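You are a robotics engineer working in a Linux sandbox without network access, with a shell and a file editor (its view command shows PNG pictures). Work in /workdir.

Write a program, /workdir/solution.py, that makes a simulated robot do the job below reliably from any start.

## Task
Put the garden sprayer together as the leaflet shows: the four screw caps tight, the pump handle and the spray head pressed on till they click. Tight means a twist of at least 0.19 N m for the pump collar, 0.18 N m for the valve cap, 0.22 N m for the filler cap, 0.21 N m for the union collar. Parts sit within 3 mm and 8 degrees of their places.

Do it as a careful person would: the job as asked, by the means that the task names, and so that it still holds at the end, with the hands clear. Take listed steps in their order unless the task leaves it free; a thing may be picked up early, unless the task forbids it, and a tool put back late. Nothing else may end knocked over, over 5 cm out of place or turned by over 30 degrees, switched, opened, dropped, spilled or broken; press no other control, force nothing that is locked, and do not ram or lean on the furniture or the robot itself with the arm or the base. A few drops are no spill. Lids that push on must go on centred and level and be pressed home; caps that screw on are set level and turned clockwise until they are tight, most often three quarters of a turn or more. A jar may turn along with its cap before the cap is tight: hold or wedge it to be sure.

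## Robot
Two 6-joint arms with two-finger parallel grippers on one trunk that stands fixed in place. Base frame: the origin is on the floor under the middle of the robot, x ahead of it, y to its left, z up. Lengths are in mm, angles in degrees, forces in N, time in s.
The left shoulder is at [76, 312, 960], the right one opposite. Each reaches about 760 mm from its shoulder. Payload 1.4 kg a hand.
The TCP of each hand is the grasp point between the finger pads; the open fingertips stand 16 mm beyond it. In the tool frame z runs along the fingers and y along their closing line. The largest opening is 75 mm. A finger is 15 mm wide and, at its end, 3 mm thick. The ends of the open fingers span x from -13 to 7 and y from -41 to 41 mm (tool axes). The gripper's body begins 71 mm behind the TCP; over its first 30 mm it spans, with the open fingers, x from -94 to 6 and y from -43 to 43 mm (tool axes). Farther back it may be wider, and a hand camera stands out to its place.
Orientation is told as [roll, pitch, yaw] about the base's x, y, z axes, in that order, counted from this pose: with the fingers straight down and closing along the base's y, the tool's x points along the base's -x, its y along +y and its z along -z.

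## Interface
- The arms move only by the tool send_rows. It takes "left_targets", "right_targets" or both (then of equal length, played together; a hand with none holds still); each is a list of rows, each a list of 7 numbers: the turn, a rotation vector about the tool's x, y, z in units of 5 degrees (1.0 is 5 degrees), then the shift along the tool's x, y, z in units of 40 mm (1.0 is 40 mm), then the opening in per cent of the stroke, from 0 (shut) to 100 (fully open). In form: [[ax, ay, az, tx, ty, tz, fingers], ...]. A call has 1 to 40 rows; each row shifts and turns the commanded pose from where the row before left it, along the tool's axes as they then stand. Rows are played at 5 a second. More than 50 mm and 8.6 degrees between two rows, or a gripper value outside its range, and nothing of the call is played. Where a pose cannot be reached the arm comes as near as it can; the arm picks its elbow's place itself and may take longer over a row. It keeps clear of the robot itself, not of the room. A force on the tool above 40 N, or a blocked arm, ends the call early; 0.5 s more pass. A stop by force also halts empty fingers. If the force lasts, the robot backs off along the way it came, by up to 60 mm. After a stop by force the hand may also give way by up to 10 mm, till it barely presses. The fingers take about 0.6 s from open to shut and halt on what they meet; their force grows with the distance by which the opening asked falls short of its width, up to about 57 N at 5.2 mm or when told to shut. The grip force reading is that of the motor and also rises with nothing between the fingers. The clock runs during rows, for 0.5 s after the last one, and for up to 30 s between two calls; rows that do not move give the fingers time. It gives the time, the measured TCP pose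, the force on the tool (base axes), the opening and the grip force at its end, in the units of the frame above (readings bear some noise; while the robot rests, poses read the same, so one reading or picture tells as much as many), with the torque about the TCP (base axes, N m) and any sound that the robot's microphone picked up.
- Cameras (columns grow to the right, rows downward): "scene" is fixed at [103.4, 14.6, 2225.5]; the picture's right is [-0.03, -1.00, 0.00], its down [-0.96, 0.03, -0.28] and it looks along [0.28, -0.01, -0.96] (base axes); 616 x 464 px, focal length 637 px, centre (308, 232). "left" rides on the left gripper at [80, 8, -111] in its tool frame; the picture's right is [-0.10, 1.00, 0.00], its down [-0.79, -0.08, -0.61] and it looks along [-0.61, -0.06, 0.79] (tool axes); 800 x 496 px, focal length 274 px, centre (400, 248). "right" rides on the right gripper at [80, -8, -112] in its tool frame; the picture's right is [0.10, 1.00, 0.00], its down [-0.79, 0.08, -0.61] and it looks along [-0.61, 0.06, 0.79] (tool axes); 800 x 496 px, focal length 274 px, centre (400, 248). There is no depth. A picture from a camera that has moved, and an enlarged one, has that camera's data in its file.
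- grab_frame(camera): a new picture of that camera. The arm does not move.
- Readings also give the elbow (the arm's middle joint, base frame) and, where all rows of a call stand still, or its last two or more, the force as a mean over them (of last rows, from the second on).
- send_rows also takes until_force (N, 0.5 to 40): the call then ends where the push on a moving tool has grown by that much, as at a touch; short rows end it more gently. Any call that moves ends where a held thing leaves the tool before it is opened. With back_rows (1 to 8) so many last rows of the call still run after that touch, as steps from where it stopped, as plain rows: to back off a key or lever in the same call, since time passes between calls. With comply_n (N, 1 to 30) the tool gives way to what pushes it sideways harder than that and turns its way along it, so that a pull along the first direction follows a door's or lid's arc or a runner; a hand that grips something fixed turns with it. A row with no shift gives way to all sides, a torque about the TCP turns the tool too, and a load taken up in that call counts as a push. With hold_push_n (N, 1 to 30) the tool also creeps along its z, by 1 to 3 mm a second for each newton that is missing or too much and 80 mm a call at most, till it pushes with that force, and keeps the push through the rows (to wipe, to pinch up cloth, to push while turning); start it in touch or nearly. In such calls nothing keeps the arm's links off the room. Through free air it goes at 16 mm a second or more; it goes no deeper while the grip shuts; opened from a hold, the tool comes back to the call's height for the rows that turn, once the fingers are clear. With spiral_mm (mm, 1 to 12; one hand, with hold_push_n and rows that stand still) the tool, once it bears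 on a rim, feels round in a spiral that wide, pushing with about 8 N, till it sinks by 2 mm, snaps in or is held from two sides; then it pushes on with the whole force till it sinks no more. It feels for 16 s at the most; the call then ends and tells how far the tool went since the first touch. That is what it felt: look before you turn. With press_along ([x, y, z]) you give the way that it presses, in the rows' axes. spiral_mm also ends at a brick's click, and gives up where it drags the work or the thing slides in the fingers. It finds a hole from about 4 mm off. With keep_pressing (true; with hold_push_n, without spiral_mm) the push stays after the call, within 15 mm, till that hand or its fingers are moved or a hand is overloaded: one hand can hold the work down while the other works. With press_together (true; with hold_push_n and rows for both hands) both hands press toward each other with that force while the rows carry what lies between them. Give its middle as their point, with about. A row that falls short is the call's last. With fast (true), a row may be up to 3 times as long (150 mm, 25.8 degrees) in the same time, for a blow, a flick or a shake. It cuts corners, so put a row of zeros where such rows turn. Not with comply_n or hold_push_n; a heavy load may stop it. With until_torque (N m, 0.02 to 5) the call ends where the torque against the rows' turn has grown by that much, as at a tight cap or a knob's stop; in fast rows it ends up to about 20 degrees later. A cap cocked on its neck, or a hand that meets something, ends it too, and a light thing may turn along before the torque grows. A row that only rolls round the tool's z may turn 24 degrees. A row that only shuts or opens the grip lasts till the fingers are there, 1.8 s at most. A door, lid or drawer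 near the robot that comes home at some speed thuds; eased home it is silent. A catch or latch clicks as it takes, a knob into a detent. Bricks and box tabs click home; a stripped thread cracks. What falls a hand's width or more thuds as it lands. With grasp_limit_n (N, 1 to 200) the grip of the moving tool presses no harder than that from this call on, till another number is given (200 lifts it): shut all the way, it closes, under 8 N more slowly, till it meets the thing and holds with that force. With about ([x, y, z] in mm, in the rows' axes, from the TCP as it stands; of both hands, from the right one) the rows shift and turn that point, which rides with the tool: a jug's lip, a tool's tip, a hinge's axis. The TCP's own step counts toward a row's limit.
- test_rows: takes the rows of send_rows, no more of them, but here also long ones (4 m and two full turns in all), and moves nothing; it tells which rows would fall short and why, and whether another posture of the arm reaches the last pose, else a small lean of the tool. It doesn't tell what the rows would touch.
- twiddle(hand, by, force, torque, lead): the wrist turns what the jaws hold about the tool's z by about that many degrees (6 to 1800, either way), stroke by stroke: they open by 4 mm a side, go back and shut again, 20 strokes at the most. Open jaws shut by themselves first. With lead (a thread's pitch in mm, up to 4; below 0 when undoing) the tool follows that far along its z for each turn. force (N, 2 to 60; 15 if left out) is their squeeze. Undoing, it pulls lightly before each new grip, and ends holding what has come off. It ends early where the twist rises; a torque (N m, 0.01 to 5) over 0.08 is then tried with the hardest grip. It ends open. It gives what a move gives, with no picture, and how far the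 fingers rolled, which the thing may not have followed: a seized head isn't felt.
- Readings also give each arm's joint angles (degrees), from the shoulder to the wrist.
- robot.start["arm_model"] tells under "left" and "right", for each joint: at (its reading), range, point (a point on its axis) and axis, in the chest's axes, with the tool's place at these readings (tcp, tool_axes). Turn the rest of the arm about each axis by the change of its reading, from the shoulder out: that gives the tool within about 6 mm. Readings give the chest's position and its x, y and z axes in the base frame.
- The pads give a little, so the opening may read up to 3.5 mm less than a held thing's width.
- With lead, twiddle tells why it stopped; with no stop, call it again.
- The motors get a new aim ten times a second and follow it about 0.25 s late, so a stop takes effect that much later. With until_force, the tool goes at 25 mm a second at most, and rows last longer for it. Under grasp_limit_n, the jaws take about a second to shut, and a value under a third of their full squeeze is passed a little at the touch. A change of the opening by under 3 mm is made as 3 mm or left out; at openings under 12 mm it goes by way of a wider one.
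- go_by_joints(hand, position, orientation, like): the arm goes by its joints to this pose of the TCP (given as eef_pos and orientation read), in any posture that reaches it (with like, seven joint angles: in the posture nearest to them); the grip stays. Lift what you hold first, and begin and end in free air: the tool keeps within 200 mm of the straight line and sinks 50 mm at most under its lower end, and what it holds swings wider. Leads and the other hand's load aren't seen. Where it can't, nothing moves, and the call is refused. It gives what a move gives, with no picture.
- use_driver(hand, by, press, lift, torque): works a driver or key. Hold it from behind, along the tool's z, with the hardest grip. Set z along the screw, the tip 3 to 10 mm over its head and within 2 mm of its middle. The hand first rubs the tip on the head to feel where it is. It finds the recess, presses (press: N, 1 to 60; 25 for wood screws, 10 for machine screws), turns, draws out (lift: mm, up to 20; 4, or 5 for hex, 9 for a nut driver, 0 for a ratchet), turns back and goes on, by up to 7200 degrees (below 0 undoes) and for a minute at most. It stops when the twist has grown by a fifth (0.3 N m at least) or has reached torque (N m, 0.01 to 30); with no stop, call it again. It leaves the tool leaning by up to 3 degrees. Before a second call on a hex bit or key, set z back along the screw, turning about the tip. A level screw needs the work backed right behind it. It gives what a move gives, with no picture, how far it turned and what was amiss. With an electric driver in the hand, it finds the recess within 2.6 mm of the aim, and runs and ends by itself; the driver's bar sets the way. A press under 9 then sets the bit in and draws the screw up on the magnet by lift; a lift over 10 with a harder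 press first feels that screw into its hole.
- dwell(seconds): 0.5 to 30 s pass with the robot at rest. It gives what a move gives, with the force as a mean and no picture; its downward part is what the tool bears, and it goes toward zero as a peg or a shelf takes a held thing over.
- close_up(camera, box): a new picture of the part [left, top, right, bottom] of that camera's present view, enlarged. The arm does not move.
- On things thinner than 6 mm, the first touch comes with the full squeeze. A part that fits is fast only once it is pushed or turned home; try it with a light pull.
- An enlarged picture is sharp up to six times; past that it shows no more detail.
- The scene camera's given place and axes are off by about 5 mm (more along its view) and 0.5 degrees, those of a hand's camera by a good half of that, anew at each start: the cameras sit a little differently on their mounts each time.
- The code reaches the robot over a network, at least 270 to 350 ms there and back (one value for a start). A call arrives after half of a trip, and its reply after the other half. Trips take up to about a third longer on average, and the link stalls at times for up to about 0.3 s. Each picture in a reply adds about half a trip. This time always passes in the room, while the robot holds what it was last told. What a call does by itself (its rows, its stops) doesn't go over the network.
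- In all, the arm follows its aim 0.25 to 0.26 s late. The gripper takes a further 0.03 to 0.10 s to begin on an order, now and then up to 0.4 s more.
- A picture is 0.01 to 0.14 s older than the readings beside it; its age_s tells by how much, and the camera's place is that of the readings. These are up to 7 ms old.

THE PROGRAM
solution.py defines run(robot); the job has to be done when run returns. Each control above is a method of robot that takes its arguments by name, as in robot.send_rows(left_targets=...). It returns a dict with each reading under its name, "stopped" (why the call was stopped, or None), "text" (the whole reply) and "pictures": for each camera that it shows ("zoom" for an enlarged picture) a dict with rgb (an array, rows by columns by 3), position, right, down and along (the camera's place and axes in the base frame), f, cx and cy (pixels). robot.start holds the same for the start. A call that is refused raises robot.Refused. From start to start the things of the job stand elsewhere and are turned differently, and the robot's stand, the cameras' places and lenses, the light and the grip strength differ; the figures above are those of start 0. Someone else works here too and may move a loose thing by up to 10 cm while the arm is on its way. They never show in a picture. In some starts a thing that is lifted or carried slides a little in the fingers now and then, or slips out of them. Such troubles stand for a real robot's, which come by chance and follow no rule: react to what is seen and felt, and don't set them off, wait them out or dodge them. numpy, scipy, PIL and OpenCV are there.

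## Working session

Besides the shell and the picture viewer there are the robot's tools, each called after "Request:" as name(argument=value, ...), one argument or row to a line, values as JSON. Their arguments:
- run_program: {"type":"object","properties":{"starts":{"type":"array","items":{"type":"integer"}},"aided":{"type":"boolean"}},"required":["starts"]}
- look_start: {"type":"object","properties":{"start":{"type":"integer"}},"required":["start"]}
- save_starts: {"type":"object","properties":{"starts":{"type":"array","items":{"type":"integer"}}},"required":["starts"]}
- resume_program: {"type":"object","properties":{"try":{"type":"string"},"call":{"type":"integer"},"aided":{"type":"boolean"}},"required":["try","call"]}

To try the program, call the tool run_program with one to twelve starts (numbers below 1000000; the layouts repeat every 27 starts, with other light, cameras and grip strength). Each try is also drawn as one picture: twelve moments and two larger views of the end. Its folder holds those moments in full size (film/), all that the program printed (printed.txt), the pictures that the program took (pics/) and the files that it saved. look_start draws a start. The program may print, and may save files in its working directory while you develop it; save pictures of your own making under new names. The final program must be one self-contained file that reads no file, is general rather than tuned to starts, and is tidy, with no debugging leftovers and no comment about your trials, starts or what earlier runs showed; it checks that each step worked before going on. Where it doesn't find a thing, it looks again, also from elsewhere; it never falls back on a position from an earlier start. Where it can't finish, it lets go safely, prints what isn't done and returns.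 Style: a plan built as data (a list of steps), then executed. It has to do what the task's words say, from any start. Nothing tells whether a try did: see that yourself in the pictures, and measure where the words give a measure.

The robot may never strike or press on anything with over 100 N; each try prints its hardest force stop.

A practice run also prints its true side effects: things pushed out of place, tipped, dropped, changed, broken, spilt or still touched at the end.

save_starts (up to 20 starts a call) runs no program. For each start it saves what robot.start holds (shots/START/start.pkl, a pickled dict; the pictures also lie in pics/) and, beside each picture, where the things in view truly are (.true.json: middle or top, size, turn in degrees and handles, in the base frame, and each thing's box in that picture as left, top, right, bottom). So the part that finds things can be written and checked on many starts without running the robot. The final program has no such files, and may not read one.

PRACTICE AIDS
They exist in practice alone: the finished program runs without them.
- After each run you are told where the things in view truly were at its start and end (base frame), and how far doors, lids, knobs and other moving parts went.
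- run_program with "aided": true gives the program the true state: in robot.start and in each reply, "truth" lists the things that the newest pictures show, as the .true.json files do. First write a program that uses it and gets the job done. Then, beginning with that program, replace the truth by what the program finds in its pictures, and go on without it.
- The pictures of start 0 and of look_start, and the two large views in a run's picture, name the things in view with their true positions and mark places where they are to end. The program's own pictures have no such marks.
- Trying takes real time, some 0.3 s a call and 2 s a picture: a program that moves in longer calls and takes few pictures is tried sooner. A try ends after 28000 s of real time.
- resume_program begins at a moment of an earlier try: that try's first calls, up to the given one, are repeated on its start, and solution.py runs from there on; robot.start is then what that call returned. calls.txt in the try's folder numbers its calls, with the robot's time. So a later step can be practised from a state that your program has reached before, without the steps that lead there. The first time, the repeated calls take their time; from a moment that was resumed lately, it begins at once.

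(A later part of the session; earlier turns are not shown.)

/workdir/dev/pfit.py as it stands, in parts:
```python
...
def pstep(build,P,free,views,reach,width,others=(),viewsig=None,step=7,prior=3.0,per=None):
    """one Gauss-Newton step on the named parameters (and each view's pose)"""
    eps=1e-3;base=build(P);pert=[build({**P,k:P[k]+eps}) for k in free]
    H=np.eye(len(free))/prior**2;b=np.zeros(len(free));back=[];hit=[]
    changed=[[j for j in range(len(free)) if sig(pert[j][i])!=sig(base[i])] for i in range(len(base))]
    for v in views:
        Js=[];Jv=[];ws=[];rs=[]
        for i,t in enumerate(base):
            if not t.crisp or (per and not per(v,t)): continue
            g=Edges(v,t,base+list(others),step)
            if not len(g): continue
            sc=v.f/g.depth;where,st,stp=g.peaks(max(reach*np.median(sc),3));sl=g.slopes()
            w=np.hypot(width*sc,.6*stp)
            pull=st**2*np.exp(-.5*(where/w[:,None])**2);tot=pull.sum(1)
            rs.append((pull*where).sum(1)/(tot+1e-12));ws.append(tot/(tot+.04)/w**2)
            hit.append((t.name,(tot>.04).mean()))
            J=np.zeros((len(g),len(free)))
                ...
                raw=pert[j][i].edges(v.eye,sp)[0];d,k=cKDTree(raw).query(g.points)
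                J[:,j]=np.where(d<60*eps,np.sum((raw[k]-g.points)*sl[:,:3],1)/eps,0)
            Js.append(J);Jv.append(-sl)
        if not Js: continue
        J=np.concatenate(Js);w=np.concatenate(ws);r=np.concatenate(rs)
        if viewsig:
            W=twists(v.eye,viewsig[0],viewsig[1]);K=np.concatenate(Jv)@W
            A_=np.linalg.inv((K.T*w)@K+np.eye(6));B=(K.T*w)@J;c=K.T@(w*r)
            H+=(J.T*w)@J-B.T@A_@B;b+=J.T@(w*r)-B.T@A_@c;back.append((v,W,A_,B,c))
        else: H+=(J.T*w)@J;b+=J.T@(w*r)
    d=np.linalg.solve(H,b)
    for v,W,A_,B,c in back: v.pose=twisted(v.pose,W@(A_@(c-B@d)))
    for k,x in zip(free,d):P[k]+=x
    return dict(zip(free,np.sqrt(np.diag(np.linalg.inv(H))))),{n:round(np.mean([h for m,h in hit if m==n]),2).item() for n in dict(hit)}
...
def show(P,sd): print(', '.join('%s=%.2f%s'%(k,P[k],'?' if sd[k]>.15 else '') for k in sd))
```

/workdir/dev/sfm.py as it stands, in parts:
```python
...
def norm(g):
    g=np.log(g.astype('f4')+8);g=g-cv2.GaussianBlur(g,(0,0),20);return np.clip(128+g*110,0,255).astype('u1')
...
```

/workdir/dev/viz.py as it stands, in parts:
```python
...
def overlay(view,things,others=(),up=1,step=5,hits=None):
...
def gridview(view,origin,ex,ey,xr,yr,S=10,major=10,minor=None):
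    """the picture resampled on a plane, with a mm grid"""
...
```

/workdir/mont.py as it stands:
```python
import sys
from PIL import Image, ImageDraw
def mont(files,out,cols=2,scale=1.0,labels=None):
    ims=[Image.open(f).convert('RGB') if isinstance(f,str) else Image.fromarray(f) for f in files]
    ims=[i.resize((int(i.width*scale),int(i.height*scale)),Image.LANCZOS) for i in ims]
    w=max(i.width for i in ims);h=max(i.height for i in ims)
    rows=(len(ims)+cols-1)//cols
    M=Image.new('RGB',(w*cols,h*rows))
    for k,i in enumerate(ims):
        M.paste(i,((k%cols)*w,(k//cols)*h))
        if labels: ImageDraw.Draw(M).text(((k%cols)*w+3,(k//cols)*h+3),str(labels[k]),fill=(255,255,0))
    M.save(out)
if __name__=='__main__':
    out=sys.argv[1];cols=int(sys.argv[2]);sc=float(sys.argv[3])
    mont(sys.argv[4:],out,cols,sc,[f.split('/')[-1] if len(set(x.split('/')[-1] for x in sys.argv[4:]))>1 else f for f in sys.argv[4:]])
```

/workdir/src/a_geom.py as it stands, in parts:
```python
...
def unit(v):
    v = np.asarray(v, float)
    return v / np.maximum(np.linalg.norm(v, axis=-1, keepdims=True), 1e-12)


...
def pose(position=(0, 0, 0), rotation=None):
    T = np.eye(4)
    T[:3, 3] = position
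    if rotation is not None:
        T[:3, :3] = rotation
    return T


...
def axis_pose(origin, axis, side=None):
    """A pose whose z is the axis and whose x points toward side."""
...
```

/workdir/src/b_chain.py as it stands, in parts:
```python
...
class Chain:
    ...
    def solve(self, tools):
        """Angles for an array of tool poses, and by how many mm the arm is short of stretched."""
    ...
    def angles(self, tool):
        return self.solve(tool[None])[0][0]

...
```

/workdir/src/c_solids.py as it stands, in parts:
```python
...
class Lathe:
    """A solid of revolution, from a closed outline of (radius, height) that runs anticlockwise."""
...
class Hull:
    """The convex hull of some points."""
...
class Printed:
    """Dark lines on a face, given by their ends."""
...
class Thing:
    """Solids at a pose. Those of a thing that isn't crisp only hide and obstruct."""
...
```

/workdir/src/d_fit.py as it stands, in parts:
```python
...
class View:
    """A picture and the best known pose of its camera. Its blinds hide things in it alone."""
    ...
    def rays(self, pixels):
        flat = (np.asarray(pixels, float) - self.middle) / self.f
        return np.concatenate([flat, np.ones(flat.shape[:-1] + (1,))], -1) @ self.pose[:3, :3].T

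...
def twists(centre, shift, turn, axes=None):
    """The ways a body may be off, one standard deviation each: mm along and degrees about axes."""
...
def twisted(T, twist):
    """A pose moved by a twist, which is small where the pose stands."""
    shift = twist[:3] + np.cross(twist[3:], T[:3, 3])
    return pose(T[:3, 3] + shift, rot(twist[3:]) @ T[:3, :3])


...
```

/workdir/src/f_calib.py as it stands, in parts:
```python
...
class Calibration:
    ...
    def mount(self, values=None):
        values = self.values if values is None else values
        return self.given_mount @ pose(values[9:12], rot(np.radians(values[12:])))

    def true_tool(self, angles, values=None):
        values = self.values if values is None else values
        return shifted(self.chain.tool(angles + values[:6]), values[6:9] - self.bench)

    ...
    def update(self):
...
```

View /tmp/a.png

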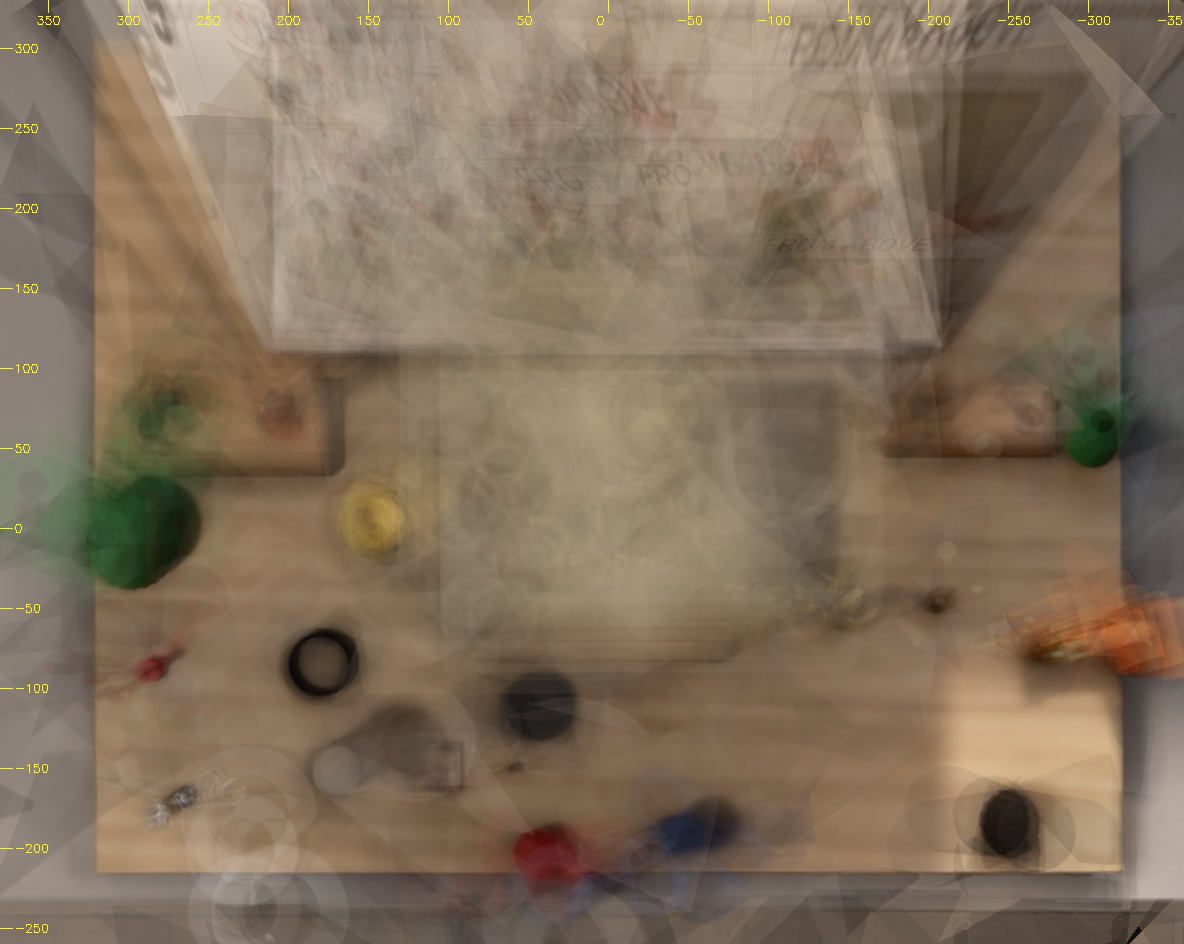

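```bash
cd /workdir/dev && python - <<'E'
s=open('pfit.py').read()
s=s.replace("""    for v in views:
        Js=[];Jv=[];ws=[];rs=[]
        for i,t in enumerate(base):
""","""    for grp in views:
        grp=grp if isinstance(grp,list) else [grp]
        Js=[];Jv=[];ws=[];rs=[]
        for v,(i,t) in [(v,it) for v in grp for it in enumerate(base)]:
""").replace("back.append((v,W,A_,B,c))","back.append((grp,W,A_,B,c))").replace("for v,W,A_,B,c in back: v.pose=twisted(v.pose,W@(A_@(c-B@d)))","for grp,W,A_,B,c in back:\n        for v in grp: v.pose=twisted(v.pose,W@(A_@(c-B@d)));v.blurred={}")
open('pfit.py','w').write(s)
E
cat > t13.py <<'E'
import warnings;warnings.simplefilter('ignore')
from rb import *
from pfit import *
from f_calib import *
import types
L,cal,st=pickle.load(open('L6.pkl','rb'))
tr={t['name']:t for t in st['truth']};tank=np.array([450,17,0.])
P=pickle.load(open('P9.pkl','rb'))
P.update(bx0=-215,by0=-320,by1=320,bx1=330,tz=838,rodx=60,rody=195,dipx=60,dipy=-190,pR=23.5,vR=11,fR=17,uR=11,pr=21.2,pb=16.7,pz=855.5,pc=852,vr=8,fr=14,ur=5.5,uC=7,cp=1.2,cv=1.2,cf=1.2,cu=1.2,qy0=91,qy1=119,qr=8.5,g1x=-150,g1y=57,g2x=-45,g2y=-205,gr=3,g1z=774,g2z=772,sr=13.3,s2y=265,s2r=17,d2y=-250,d2r=6.5,dy0=-270,dipr=6,dipR=11,dips=5.1,diph=12)
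P.update(seR=20.5,ser=17.3,seh=12,baR=16,bac=1.5,baF=23,baf=10,bar=13.5,bah=93,buR=12.5,bus=8,buF=19,bur=5.6,buh=17,piF=7.5,pif=6,piR=3,pic=1,pih=48,spR=6.5,spr=4.6,sph=20,
 pcR=28.8,pcc=1.5,pcr=7,pch=43,vcR=15.8,vcc=1.2,vcr=3.8,vch=26,fcR=21.8,fcc=1.5,fch=24,ucR=16.3,ucc=1.2,ucr=6,uch=32,siR=13,sic=1.5,siF=17,sif=9,sir=10.5,sih=43,riS=5.5,ris=8,riF=10.5,rif=5,riR=5,ric=1,rih=62,haR=22,haT=18,hat=4,haf=13,haS=11,hah=30,hab=3,
 heR=13,heh=42,hec=1.5,her=5.5,heC=7,hen=31,heN=5.5,heT=7.5,het=51,hel=64,hez=775,hey=0,hep=0,heo=0)
N=dict(se='neck seal',ba='pump barrel',bu='guide bush',pi='valve pin',sp='valve spring',pc='pump collar',vc='valve cap',fc='filler cap',uc='union collar',si='filler sieve',ri='brass riser',ha='pump handle')
for k,n in N.items(): P[k+'X'],P[k+'Y']=(np.array(tr[n]['centre'])-tank)[:2]
def build(P):
    p=types.SimpleNamespace(**P)
    tube=lambda R,r,z,x,y,c:Lathe([(r,p.tz-5),(R,p.tz-5),(R,z-c),(R-c,z),(r,z)],pose([x,y,0]))
    a=np.radians(p.la);Lf=pose([p.lx,p.ly,p.lz],np.column_stack([[0,-1,0],[np.sin(a),0,np.cos(a)],[-np.cos(a),0,np.sin(a)]]))
    lines=[[(u,p.r0,0),(u,p.r3,0)] for u in(-p.c2,-p.c1,p.c2)]+[[(u,p.r1,0),(u,p.r3,0)] for u in(0,p.c1)]+[[(p.c1/2,p.r0,0),(p.c1/2,p.r1,0)]]+[[(-p.c2,v,0),(p.c2,v,0)] for v in(p.r0,p.r1,p.r2,p.r3)]
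    cyl=lambda r,z0,z1,x,y:Lathe([(0,z0),(r,z0),(r,z1),(0,z1)],pose([x,y,0]))
    T=[Thing('tank',[Hull(box((-p.tx,p.tx),(-p.ty,p.ty),(762,p.tz),p.rr))]),
     Thing('necks',[Lathe([(p.pb,p.tz-5),(p.pR,p.tz-5),(p.pR,p.pz-p.cp),(p.pR-p.cp,p.pz),(p.pr,p.pz),(p.pr,p.pc),(p.pb,p.pc)]),tube(p.vR,p.vr,p.vz,p.vx,p.vy,p.cv),tube(p.fR,p.fr,p.fz,p.fx,p.fy,p.cf),
        Lathe([(p.ur,p.tz-5),(p.uR,p.tz-5),(p.uR,p.uz-p.cu),(p.uR-p.cu,p.uz),(p.uC,p.uz),(p.ur,p.uz-p.uC+p.ur)],pose([p.ux,p.uy,0]))]),
     Thing('sheet',[Hull(box((-p.lw,p.lw),(p.l0,p.lh),(-.5,0)))],Lf),Thing('lines',[Printed(lines,UP)],Lf),
     Thing('standL',[Hull(box((p.sx0,p.sx1),(p.sy0,p.sy1),(762,p.sz)))]),
     Thing('board',[Hull(box((p.bx0,p.bx1),(p.by0,p.by1),(750,762)))]),
     Thing('cleat',[Hull(box((p.cx,-71),(-p.cy,p.cy),(762,p.cz))),Hull(box((-p.kx,p.kx),(106,p.ky),(762,p.kz))),Hull(box((-p.kx,p.kx),(-106,-p.ky),(762,p.kz)))]),
     Thing('block',[Hull(box((p.qx0,p.qx1),(p.qy0,p.qy1),(762,p.qz))),cyl(p.gr,762,p.g1z,p.g1x,p.g1y),cyl(p.gr,762,p.g2z,p.g2x,p.g2y)]),
     Thing('standR',[Hull(box((p.dx0,p.dx1),(p.dy0,p.dy1),(762,p.dz))),Hull(box((p.ex0,p.ex1),(p.ey0,p.ey1),(p.dz,p.ez)))]),
     Thing('piston rod',[Lathe([(0,790),(p.rodr,790),(p.rodr,p.rodz-1),(p.rodr-1,p.rodz),(0,p.rodz)],pose([p.rodx,p.rody,0]))]),
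     Thing('dip tube',[Lathe([(0,770),(p.dips,770),(p.dips,p.dipz-p.diph),(p.dipR,p.dipz-p.diph),(p.dipR,p.dipz),(p.dipr,p.dipz),(p.dipr,p.dipz-8),(0,p.dipz-8)],pose([p.dipx,p.dipy,0]))])]
    cap=lambda R,c,r,h:[(R-4,0),(R,0),(R,h-c),(R-c,h),(r,h),(r,h-3),(R-4,h-3)]
    O=dict(se=[(p.ser,0),(p.seR,0),(p.seR,p.seh),(p.ser,p.seh)],
      ba=[(0,0),(p.baR-p.bac,0),(p.baR,p.bac),(p.baR,p.bah-p.baf),(p.baF,p.bah-p.baf),(p.baF,p.bah),(p.bar,p.bah),(p.bar,5),(0,5)],
      bu=[(p.bur,0),(p.buR,0),(p.buR,p.bus),(p.buF,p.bus),(p.buF,p.buh),(p.bur,p.buh)],
      pi=[(0,0),(p.piF,0),(p.piF,p.pif),(p.piR,p.pif),(p.piR,p.pih-p.pic),(p.piR-p.pic,p.pih),(0,p.pih)],
      sp=[(p.spr,0),(p.spR,0),(p.spR,p.sph),(p.spr,p.sph)],pc=cap(p.pcR,p.pcc,p.pcr,p.pch),vc=cap(p.vcR,p.vcc,p.vcr,p.vch),uc=cap(p.ucR,p.ucc,p.ucr,p.uch),fc=cap(p.fcR,p.fcc,0,p.fch),
      si=[(0,0),(p.siR-p.sic,0),(p.siR,p.sic),(p.siR,p.sih-p.sif),(p.siF,p.sih-p.sif),(p.siF,p.sih),(p.sir,p.sih),(p.sir,5),(0,5)],
      ri=[(0,0),(p.riS,0),(p.riS,p.ris),(p.riF,p.ris),(p.riF,p.ris+p.rif-.8),(p.riF-.8,p.ris+p.rif),(p.riR,p.ris+p.rif),(p.riR,p.rih-p.ric),(p.riR-p.ric,p.rih),(0,p.rih)],
      ha=[(0,0),(p.haS,0),(p.haS,p.hah-p.haf),(p.haR-p.hab,p.hah-p.haf),(p.haR,p.hah-p.haf+p.hab),(p.haR,p.hah-p.hat),(p.haT,p.hah),(0,p.hah)])
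    T+=[Thing(N[k],[Lathe(o)],pose([P[k+'X'],P[k+'Y'],762])) for k,o in O.items()]
    return T
fing=Thing('f',[Hull(box((-100,12),(s*33,s*65),(-120,20))) for s in(1,-1)]+[Hull(box((-100,12),(-60,60),(-200,-66)))],crisp=False)
G=[]
for l in L[:66]:
    f=Thing('f',fing.solids,l['C']@inv(cal[l['h']].mount()),False)
    G.append([View(p,l['C'],[f]) for p in l['pics']]);
    for v in G[-1]:v.tag=l['tag']
def per(v,t):
    if t.name in N.values() or t.name=='spray head': return v.tag==t.name or v.f<600
    return True
if __name__=='__main__':
    free=[k for k in P if k not in('pz0','tz','tx','ty','bx1','qr','sr','s2y','s2r','d2y','d2r','rodx','rody','dipx','dipy','rodz','dipz') and not k.startswith('he')]
    pos=[k for k in free if k[-1] in 'XY' and len(k)==3]
    for reach,w,fr in((5,2,pos),(3,1,free),(2,.6,free),(1.5,.35,free),(1,.2,free),(.7,.12,free),(.7,.12,free)):
        t=time.time();sd,h=pstep(build,P,fr,G,reach,w,viewsig=(.7,.15),per=per,step=9);print(time.time()-t)
    show(P,sd);print(h);pickle.dump((P,[g[0].pose for g in G]),open('P13.pkl','wb'))
E
python t13.py
```

```text
7.033086776733398
13.857788562774658
13.758670091629028
13.42591381072998
13.101349830627441
12.720651865005493
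12.780331373214722
rr=9.21, pR=23.20, pr=21.12, pb=16.85, pz=855.38, pc=852.42, vx=42.02, vy=75.77, vR=11.25, vr=8.10, vz=854.82, fx=-30.04, fy=75.97, fR=17.43, fr=13.87, fz=852.98, ux=-0.07, uy=-75.88, uR=11.49, ur=5.49, uz=854.53, lx=104.51?, ly=-0.26, lz=766.49?, la=30.02, lw=210.13, lh=301.64?, l0=1.59?, c1=101.03, c2=200.98, r0=8.74?, r1=95.61?, r2=183.36?, r3=270.50?, sx0=32.21, sx1=87.74, sy0=170.99, sy1=292.71, sz=780.25, bx0=-214.27, by0=-319.53, by1=319.38, cx=-84.77, cy=69.58, cz=786.04, qx0=-165.06, qx1=-134.68, qy0=92.48, qy1=118.15, qz=772.14, dx0=42.42, dx1=77.57, dy0=-266.87, dy1=-173.54, dz=771.68, ex0=47.38, ex1=72.59, ey0=-202.56, ey1=-177.67, ez=796.29, kx=39.82, ky=120.04, kz=785.96, rodr=4.88, dipR=10.95, dipr=6.34, diph=12.41, dips=4.98, uC=5.57, cp=1.19, cv=1.33, cf=1.67, cu=-0.65, g1x=-149.53, g1y=58.40, g2x=-46.85, g2y=-205.17, gr=2.46, g1z=773.30, g2z=773.54, seR=20.19, ser=17.63, seh=12.50, baR=16.21, bac=3.03, baF=22.91, baf=8.63, bar=12.96, bah=93.21, buR=12.44, bus=8.67, buF=18.91, bur=5.40, buh=17.35, piF=7.51, pif=6.45, piR=2.97, pic=0.85, pih=48.35, spR=6.07, spr=4.45, sph=19.91, pcR=28.84, pcc=1.15, pcr=7.40, pch=43.41, vcR=15.89, vcc=0.02, vcr=3.37, vch=26.10, fcR=21.97, fcc=1.44, fch=24.54, ucR=16.44, ucc=0.86, ucr=6.22, uch=32.90, siR=13.14, sic=2.30, siF=17.11, sif=8.76, sir=10.25, sih=43.42, riS=6.03, ris=10.60, riF=10.63, rif=3.74, riR=5.49, ric=0.98, rih=62.18, haR=21.93, haT=17.96, hat=4.01, haf=13.34?, haS=11.95, hah=30.51, hab=2.34?, seX=-84.88, seY=180.13, baX=-149.79, baY=171.14, buX=0.01, buY=144.05, piX=-87.80, piY=282.97, spX=-168.75, spY=268.06, pcX=-9.87, pcY=296.84, vcX=-202.70, vcY=45.48, fcX=-184.05, fcY=-251.02, ucX=51.98, ucY=-302.28, siX=-190.83, siY=-42.86, riX=-57.89, riY=-142.11, haX=-115.87, haY=53.10
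{'tank': 0.87, 'necks': 0.72, 'sheet': 0.96, 'lines': 0.67, 'standL': 0.89, 'board': 0.74, 'cleat': 0.78, 'standR': 0.75, 'piston rod': 0.68, 'guide bush': 0.93, 'union collar': 0.77, 'brass riser': 0.66, 'dip tube': 0.81, 'filler cap': 0.76, 'filler sieve': 0.84, 'pump handle': 0.69, 'block': 0.38, 'valve cap': 0.8, 'neck seal': 0.74, 'pump barrel': 0.83, 'valve pin': 0.76, 'valve spring': 0.66, 'pump collar': 0.83}
```

```bash
cd /workdir/dev && cat > t14.py <<'E'
from t13 import *
P,poses=pickle.load(open('P13.pkl','rb'))
for g,T in zip(G,poses):
    for v in g:v.pose=T
B=build(P);byn={t.name:t for t in B}
def side(i,c,h,S=9,w=26,k=-1):
    v=G[i][k];d=unit((v.eye-c)*[1,1,0]);ex=np.cross(UP,d)
    ov=View(dict(rgb=overlay(v,B,step=6),f=v.f,cx=v.middle[0],cy=v.middle[1]),v.pose)
    return gridview(ov,c,ex,UP,(-w,w),h,S,5)
if __name__=='__main__':
  ims=[]
  for i,n in((6,'neck seal'),(15,'guide bush'),(18,'valve pin'),(21,'valve spring'),(42,'filler sieve'),(48,'brass riser'),(54,'union collar'),(51,'filler cap')):
    ims.append(side(i,byn[n].pose[:3,3],(-8,52),8))
  for i,c in((60,(0,0)),(63,(0,-76)),(34,(-30,76)),(32,(42,76))): ims.append(side(i,np.array([*c,838.]),(-10,30),8))
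  mont(ims,'/tmp/a.png',4)
E
python t14.py
```

```text
(no output)
```

View /tmp/a.png

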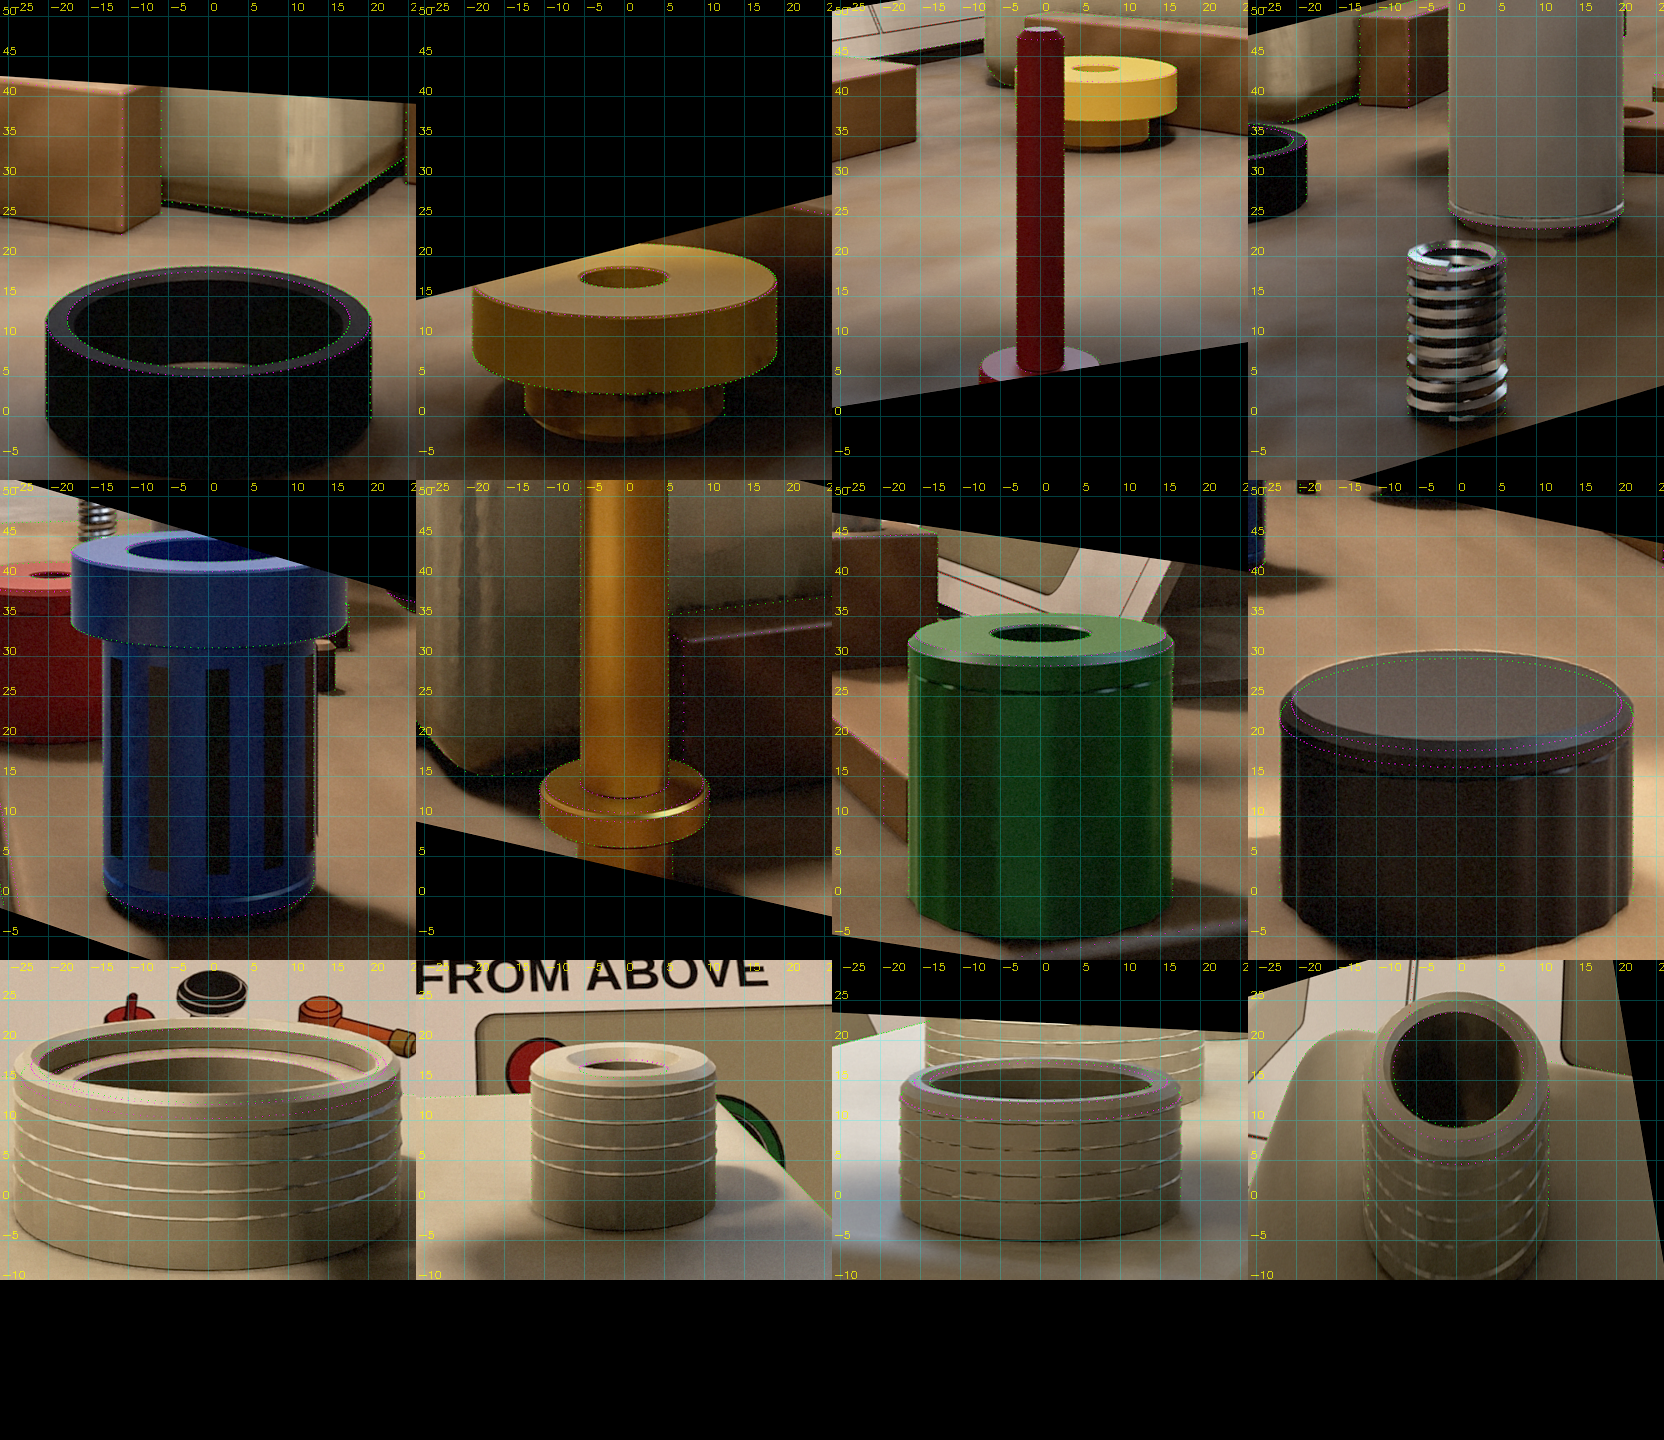

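```bash
cd /workdir/dev && cat > t15.py <<'E'
from t14 import *
import t13
P.update(uC=7,cu=1.4,uz=855,uR=11.25,ser=16.9,seR=20.4,fcc=1.5,vcc=1.2,vch=26.3,ucc=1.2,uch=32.5,bac=2,sic=2,vcr=3.6)
print(tr['spray head'],tr['pump handle'],tr['filler cap'])
def head(p):
    return [Lathe([(0,20),(p.her,20),(p.her,p.heC-p.her),(p.heC,0),(p.heR,0),(p.heR,p.heh-p.hec),(p.heR-p.hec,p.heh),(0,p.heh)]),
      Lathe([(0,8),(p.heN,8),(p.heN,p.het),(p.heT,p.het),(p.heT,p.hel-p.hek),(p.heT-p.hek,p.hel),(0,p.hel)],axis_pose([0,0,p.hen],[1,0,0]))]
P.update(hek=2)
# rough pose from picked pixels
def tri(obs):
    A=np.zeros((3,3));b=np.zeros(3)
    for i,px in obs:
        v=G[i][1];d=unit(v.rays(np.array(px)/.7));M=np.eye(3)-np.outer(d,d);A+=M;b+=M@v.eye
    return np.linalg.solve(A,b)
mouth=tri([(57,(143,192)),(58,(283,62)),(59,(148,258))]);tip=tri([(57,(408,90)),(58,(308,268))]);j=tri([(57,(295,200)),(59,(298,245))]);top=tri([(57,(330,203)),(58,(80,125)),(59,(325,310))])
print(mouth,tip,top,np.linalg.norm(top-mouth))
H=Thing('spray head',head(types.SimpleNamespace(**P)),axis_pose(mouth,top-mouth,tip-mouth))
VV=[v for i in(57,58,59) for v in G[i]]
Fit(VV,[H],[([H],twists(H.pose[:3,3],3,5))],(5,3,2),B)
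def build2(P):
    T=H.pose@pose([P['h0'],P['h1'],P['h2']],rot(np.array([P['h3'],P['h4'],P['h5']])/40))
    return build(P)+[Thing('spray head',head(types.SimpleNamespace(**P)),T)]
P.update({f'h{i}':0 for i in range(6)})
free=[k for k in P if k not in('pz0','tz','tx','ty','bx1','qr','sr','s2y','s2r','d2y','d2r','rodx','rody','dipx','dipy','rodz','dipz','hez','hey','hep','heo')]
hf=[k for k in free if k.startswith('he') or k[1].isdigit() and k[0]=='h']
for reach,w in((4,1.5),(3,1),(2,.6),(1.5,.4),(1,.2)): pstep(build2,P,hf,G[57:60],reach,w,viewsig=(.7,.15),per=per,step=7)
for reach,w in((1,.2),(.7,.15),(.7,.12)): sd,h=pstep(build2,P,free,G,reach,w,viewsig=(.5,.1),per=per,step=9)
show(P,sd);B=build2(P);byn={t.name:t for t in B}
pickle.dump((P,[g[0].pose for g in G],B),open('P15.pkl','wb'))
def top(i,c,w=26,S=8):
    v=G[i][-1];ov=View(dict(rgb=overlay(v,B,step=6),f=v.f,cx=v.middle[0],cy=v.middle[1]),v.pose)
    return gridview(ov,np.array(c,float),[0,-1,0],[1,0,0],(-w,w),(-w,w),S,5)
ims=[top(62,[0,0,P['pz']]),top(65,[0,-76,P['uz']],13,16),top(33,[42,76,P['vz']],13,16),top(36,[-30,76,P['fz']])]
ims+=[top(8,byn['neck seal'].pose[:3,3]+[0,0,12.3]),top(47,[60,-190,861],13,16),top(11,byn['pump barrel'].pose[:3,3]+[0,0,93.2]),top(28,byn['pump handle'].pose[:3,3]+[0,0,30.4])]
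mont(ims,'/tmp/a.png',4)
mont([overlay(G[i][1],B,step=6) for i in(57,58,59,9)],'/tmp/b.png',2)
E
python t15.py; python ../mont.py /tmp/c.png 1 1 /tmp/a.png /tmp/b.png
```

```text
{'name': 'spray head', 'centre': [372.0, -279.0, 773.0], 'size': [77.0, 26.0, 42.0], 'yaw': 106.0, 'tilt': 88, 'foot_top_z': [756.0, 789.0]} {'name': 'pump handle', 'centre': [334.0, 70.0, 777.0], 'size': [44.0, 44.0, 30.0], 'yaw': 39.0, 'tilt': 0, 'foot_top_z': [762.0, 792.0]} {'name': 'filler cap', 'centre': [266.0, -234.0, 774.0], 'size': [44.0, 44.0, 24.0], 'yaw': -43.0, 'tilt': 0, 'foot_top_z': [762.0, 786.0]}
[ -90.26 -326.21  774.54] [ -79.41 -259.04  770.6 ] [ -49.95 -313.85  774.31] 42.166153927396884
rr=9.19, pR=23.22, pr=21.00, pb=16.86, pz=855.48, pc=852.43, vx=42.05, vy=75.98, vR=11.51, vr=8.17, vz=854.75, fx=-30.04, fy=76.00, fR=17.59, fr=13.85, fz=853.01, ux=0.04, uy=-75.86, uR=11.60, ur=5.55, uz=855.50, lx=104.52?, ly=-0.28, lz=766.47?, la=30.02, lw=210.11, lh=301.64?, l0=1.59?, c1=101.04, c2=200.96, r0=8.74?, r1=95.57?, r2=183.37?, r3=270.50?, sx0=32.23, sx1=87.76, sy0=170.97, sy1=292.70, sz=780.24, bx0=-214.24, by0=-319.57, by1=319.36, cx=-84.76, cy=69.57, cz=786.04, qx0=-165.05, qx1=-134.67, qy0=92.46, qy1=118.18, qz=772.10, dx0=42.43, dx1=77.57, dy0=-266.82, dy1=-173.56, dz=771.70, ex0=47.39, ex1=72.58, ey0=-202.55, ey1=-177.68, ez=796.30, kx=39.83, ky=120.04, kz=785.91, rodr=4.89, dipR=10.96, dipr=6.37, diph=12.42, dips=4.98, uC=6.97, cp=1.28, cv=1.13, cf=1.58, cu=1.22, g1x=-149.56, g1y=58.53, g2x=-47.02, g2y=-205.19, gr=2.51, g1z=773.20, g2z=773.59, seR=20.23, ser=17.33, seh=12.45, baR=16.20, bac=3.02, baF=22.91, baf=8.63, bar=13.00, bah=93.18, buR=12.44, bus=8.67, buF=18.91, bur=5.40, buh=17.36, piF=7.50, pif=6.45, piR=2.97, pic=0.88, pih=48.37, spR=6.09, spr=4.33, sph=19.95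, pcR=28.85, pcc=1.16, pcr=7.42, pch=43.40, vcR=15.90, vcc=0.85, vcr=3.49, vch=26.47, fcR=21.95, fcc=1.47, fch=24.47, ucR=16.45, ucc=0.94, ucr=6.24, uch=32.93, siR=13.17, sic=2.31, siF=17.11, sif=8.74, sir=10.24, sih=43.38, riS=6.03, ris=10.58, riF=10.60, rif=3.83, riR=5.50, ric=1.28, rih=62.58, haR=21.93, haT=17.96, hat=4.02, haf=13.30?, haS=11.93, hah=30.48, hab=2.30?, heR=13.04, heh=42.10, hec=3.08, her=5.79, heC=7.26, hen=29.09, heN=6.07, heT=7.90, het=50.19, hel=64.09, seX=-84.87, seY=180.24, baX=-149.76, baY=171.15, buX=0.01, buY=144.05, piX=-87.80, piY=282.96, spX=-168.73, spY=268.08, pcX=-9.88, pcY=296.85, vcX=-202.68, vcY=45.28, fcX=-184.11, fcY=-251.07, ucX=51.99, ucY=-302.28, siX=-190.80, siY=-42.90, riX=-57.91, riY=-142.04, haX=-115.86, haY=53.11, hek=2.94, h0=0.37, h1=-0.18, h2=0.06, h3=-0.67, h4=-1.01, h5=-0.43
```

View /tmp/c.png

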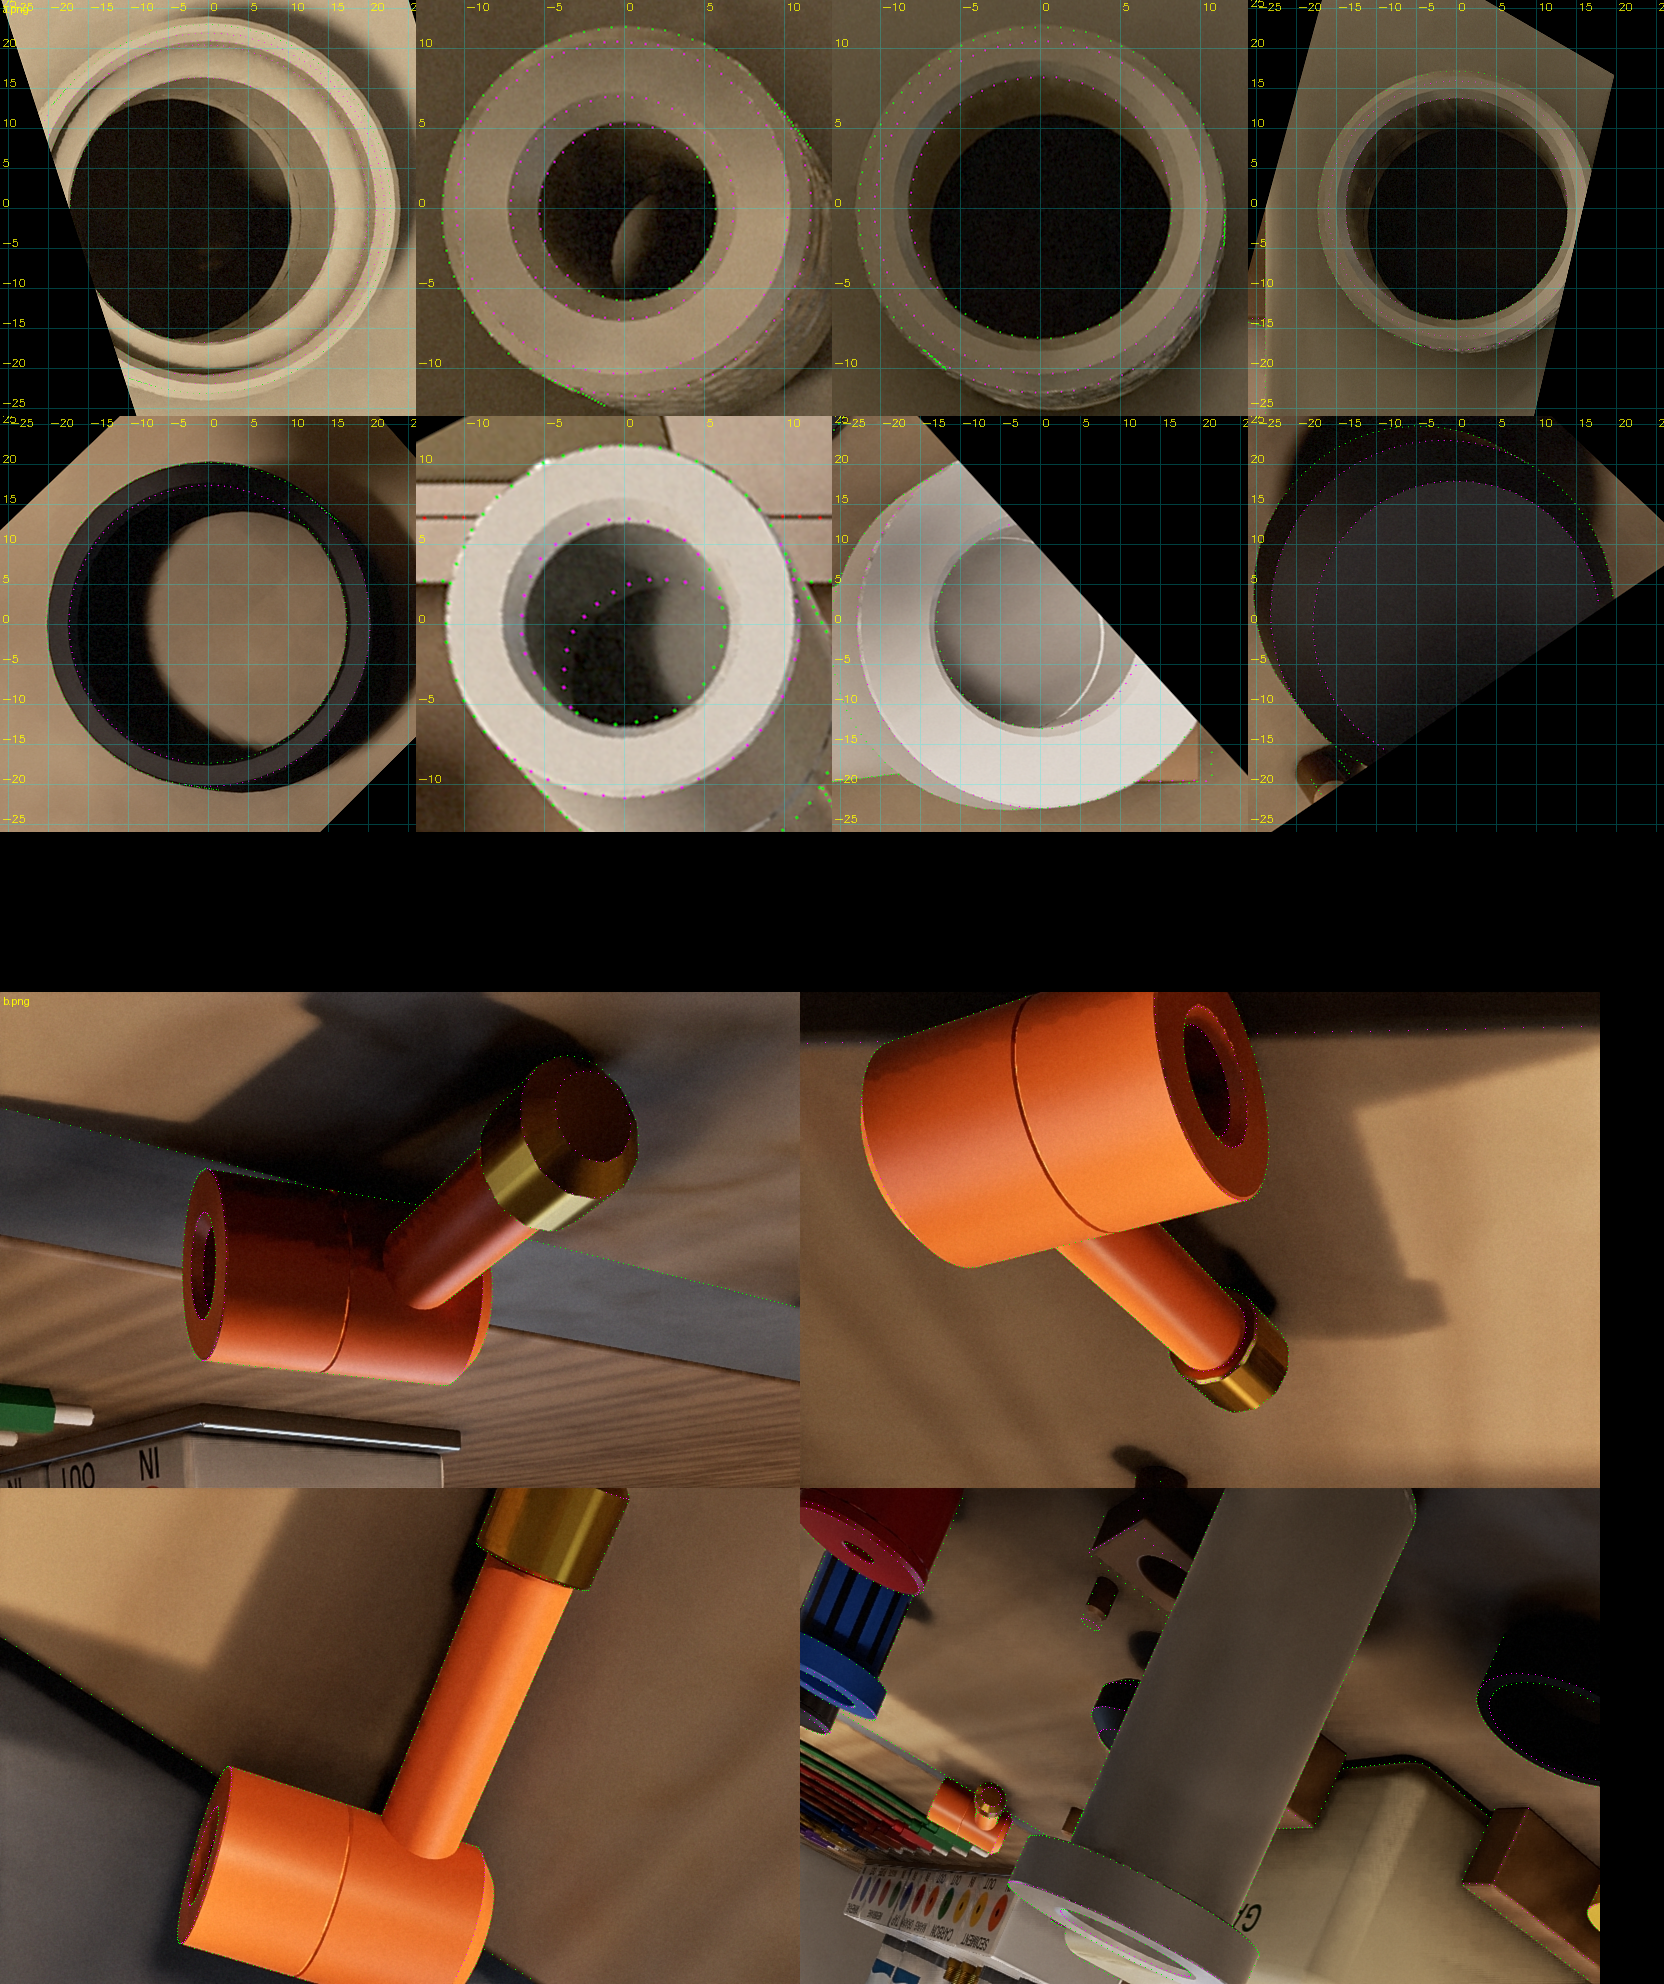

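```bash
cd /workdir/dev && cat > t16.py <<'E'
from t13 import *
def gv(i,k=-1):
    l=L[i]
    if l['tag']=='own': return View(l['pics'][k],cal['left'].mount()),l['open']
    T=cal['left'].true_tool(cal['left'].chain.angles(l['other']))
    return View(l['pics'][k],inv(T)@l['C']),l['oopen']
if __name__=='__main__':
  for i in (66,68,70,71,72,73,74,75): print(i,gv(i)[0].eye,gv(i)[1])
  print(L[69]['open'])
  v=gv(66,0)[0];s=np.sign(v.eye[1])
  ims=[gridview(v,[0,0,0],[1,0,0],[0,0,1],(-110,120),(-220,30),3.2,10),gridview(gv(68)[0],[0,s*3,0],[1,0,0],[0,0,1],(-105,20),(-110,25),6,10),
     gridview(gv(72)[0],[7,0,0],[0,1,0],[0,0,1],(-70,70),(-110,25),5.8,10),gridview(gv(73)[0],[7,0,0],[0,1,0],[0,0,1],(-70,70),(-110,25),5.8,10)]
  mont(ims,'/tmp/a.png',2)
E
python t16.py
```

```text
66 [  40.78 -340.84  -81.51] 74.9
68 [  42.17 -340.39  -80.84] 0.0
70 [-348.86  -58.09  -88.38] 74.9
71 [-348.7   -58.16  -88.24] 0.0
72 [330.89  -8.41 -88.77] 74.9
73 [330.71  -8.23 -89.76] 0.0
74 [-145.58  -61.06  244.16] 74.5
75 [-145.1   -61.09  244.14] 0.0
0.0
```

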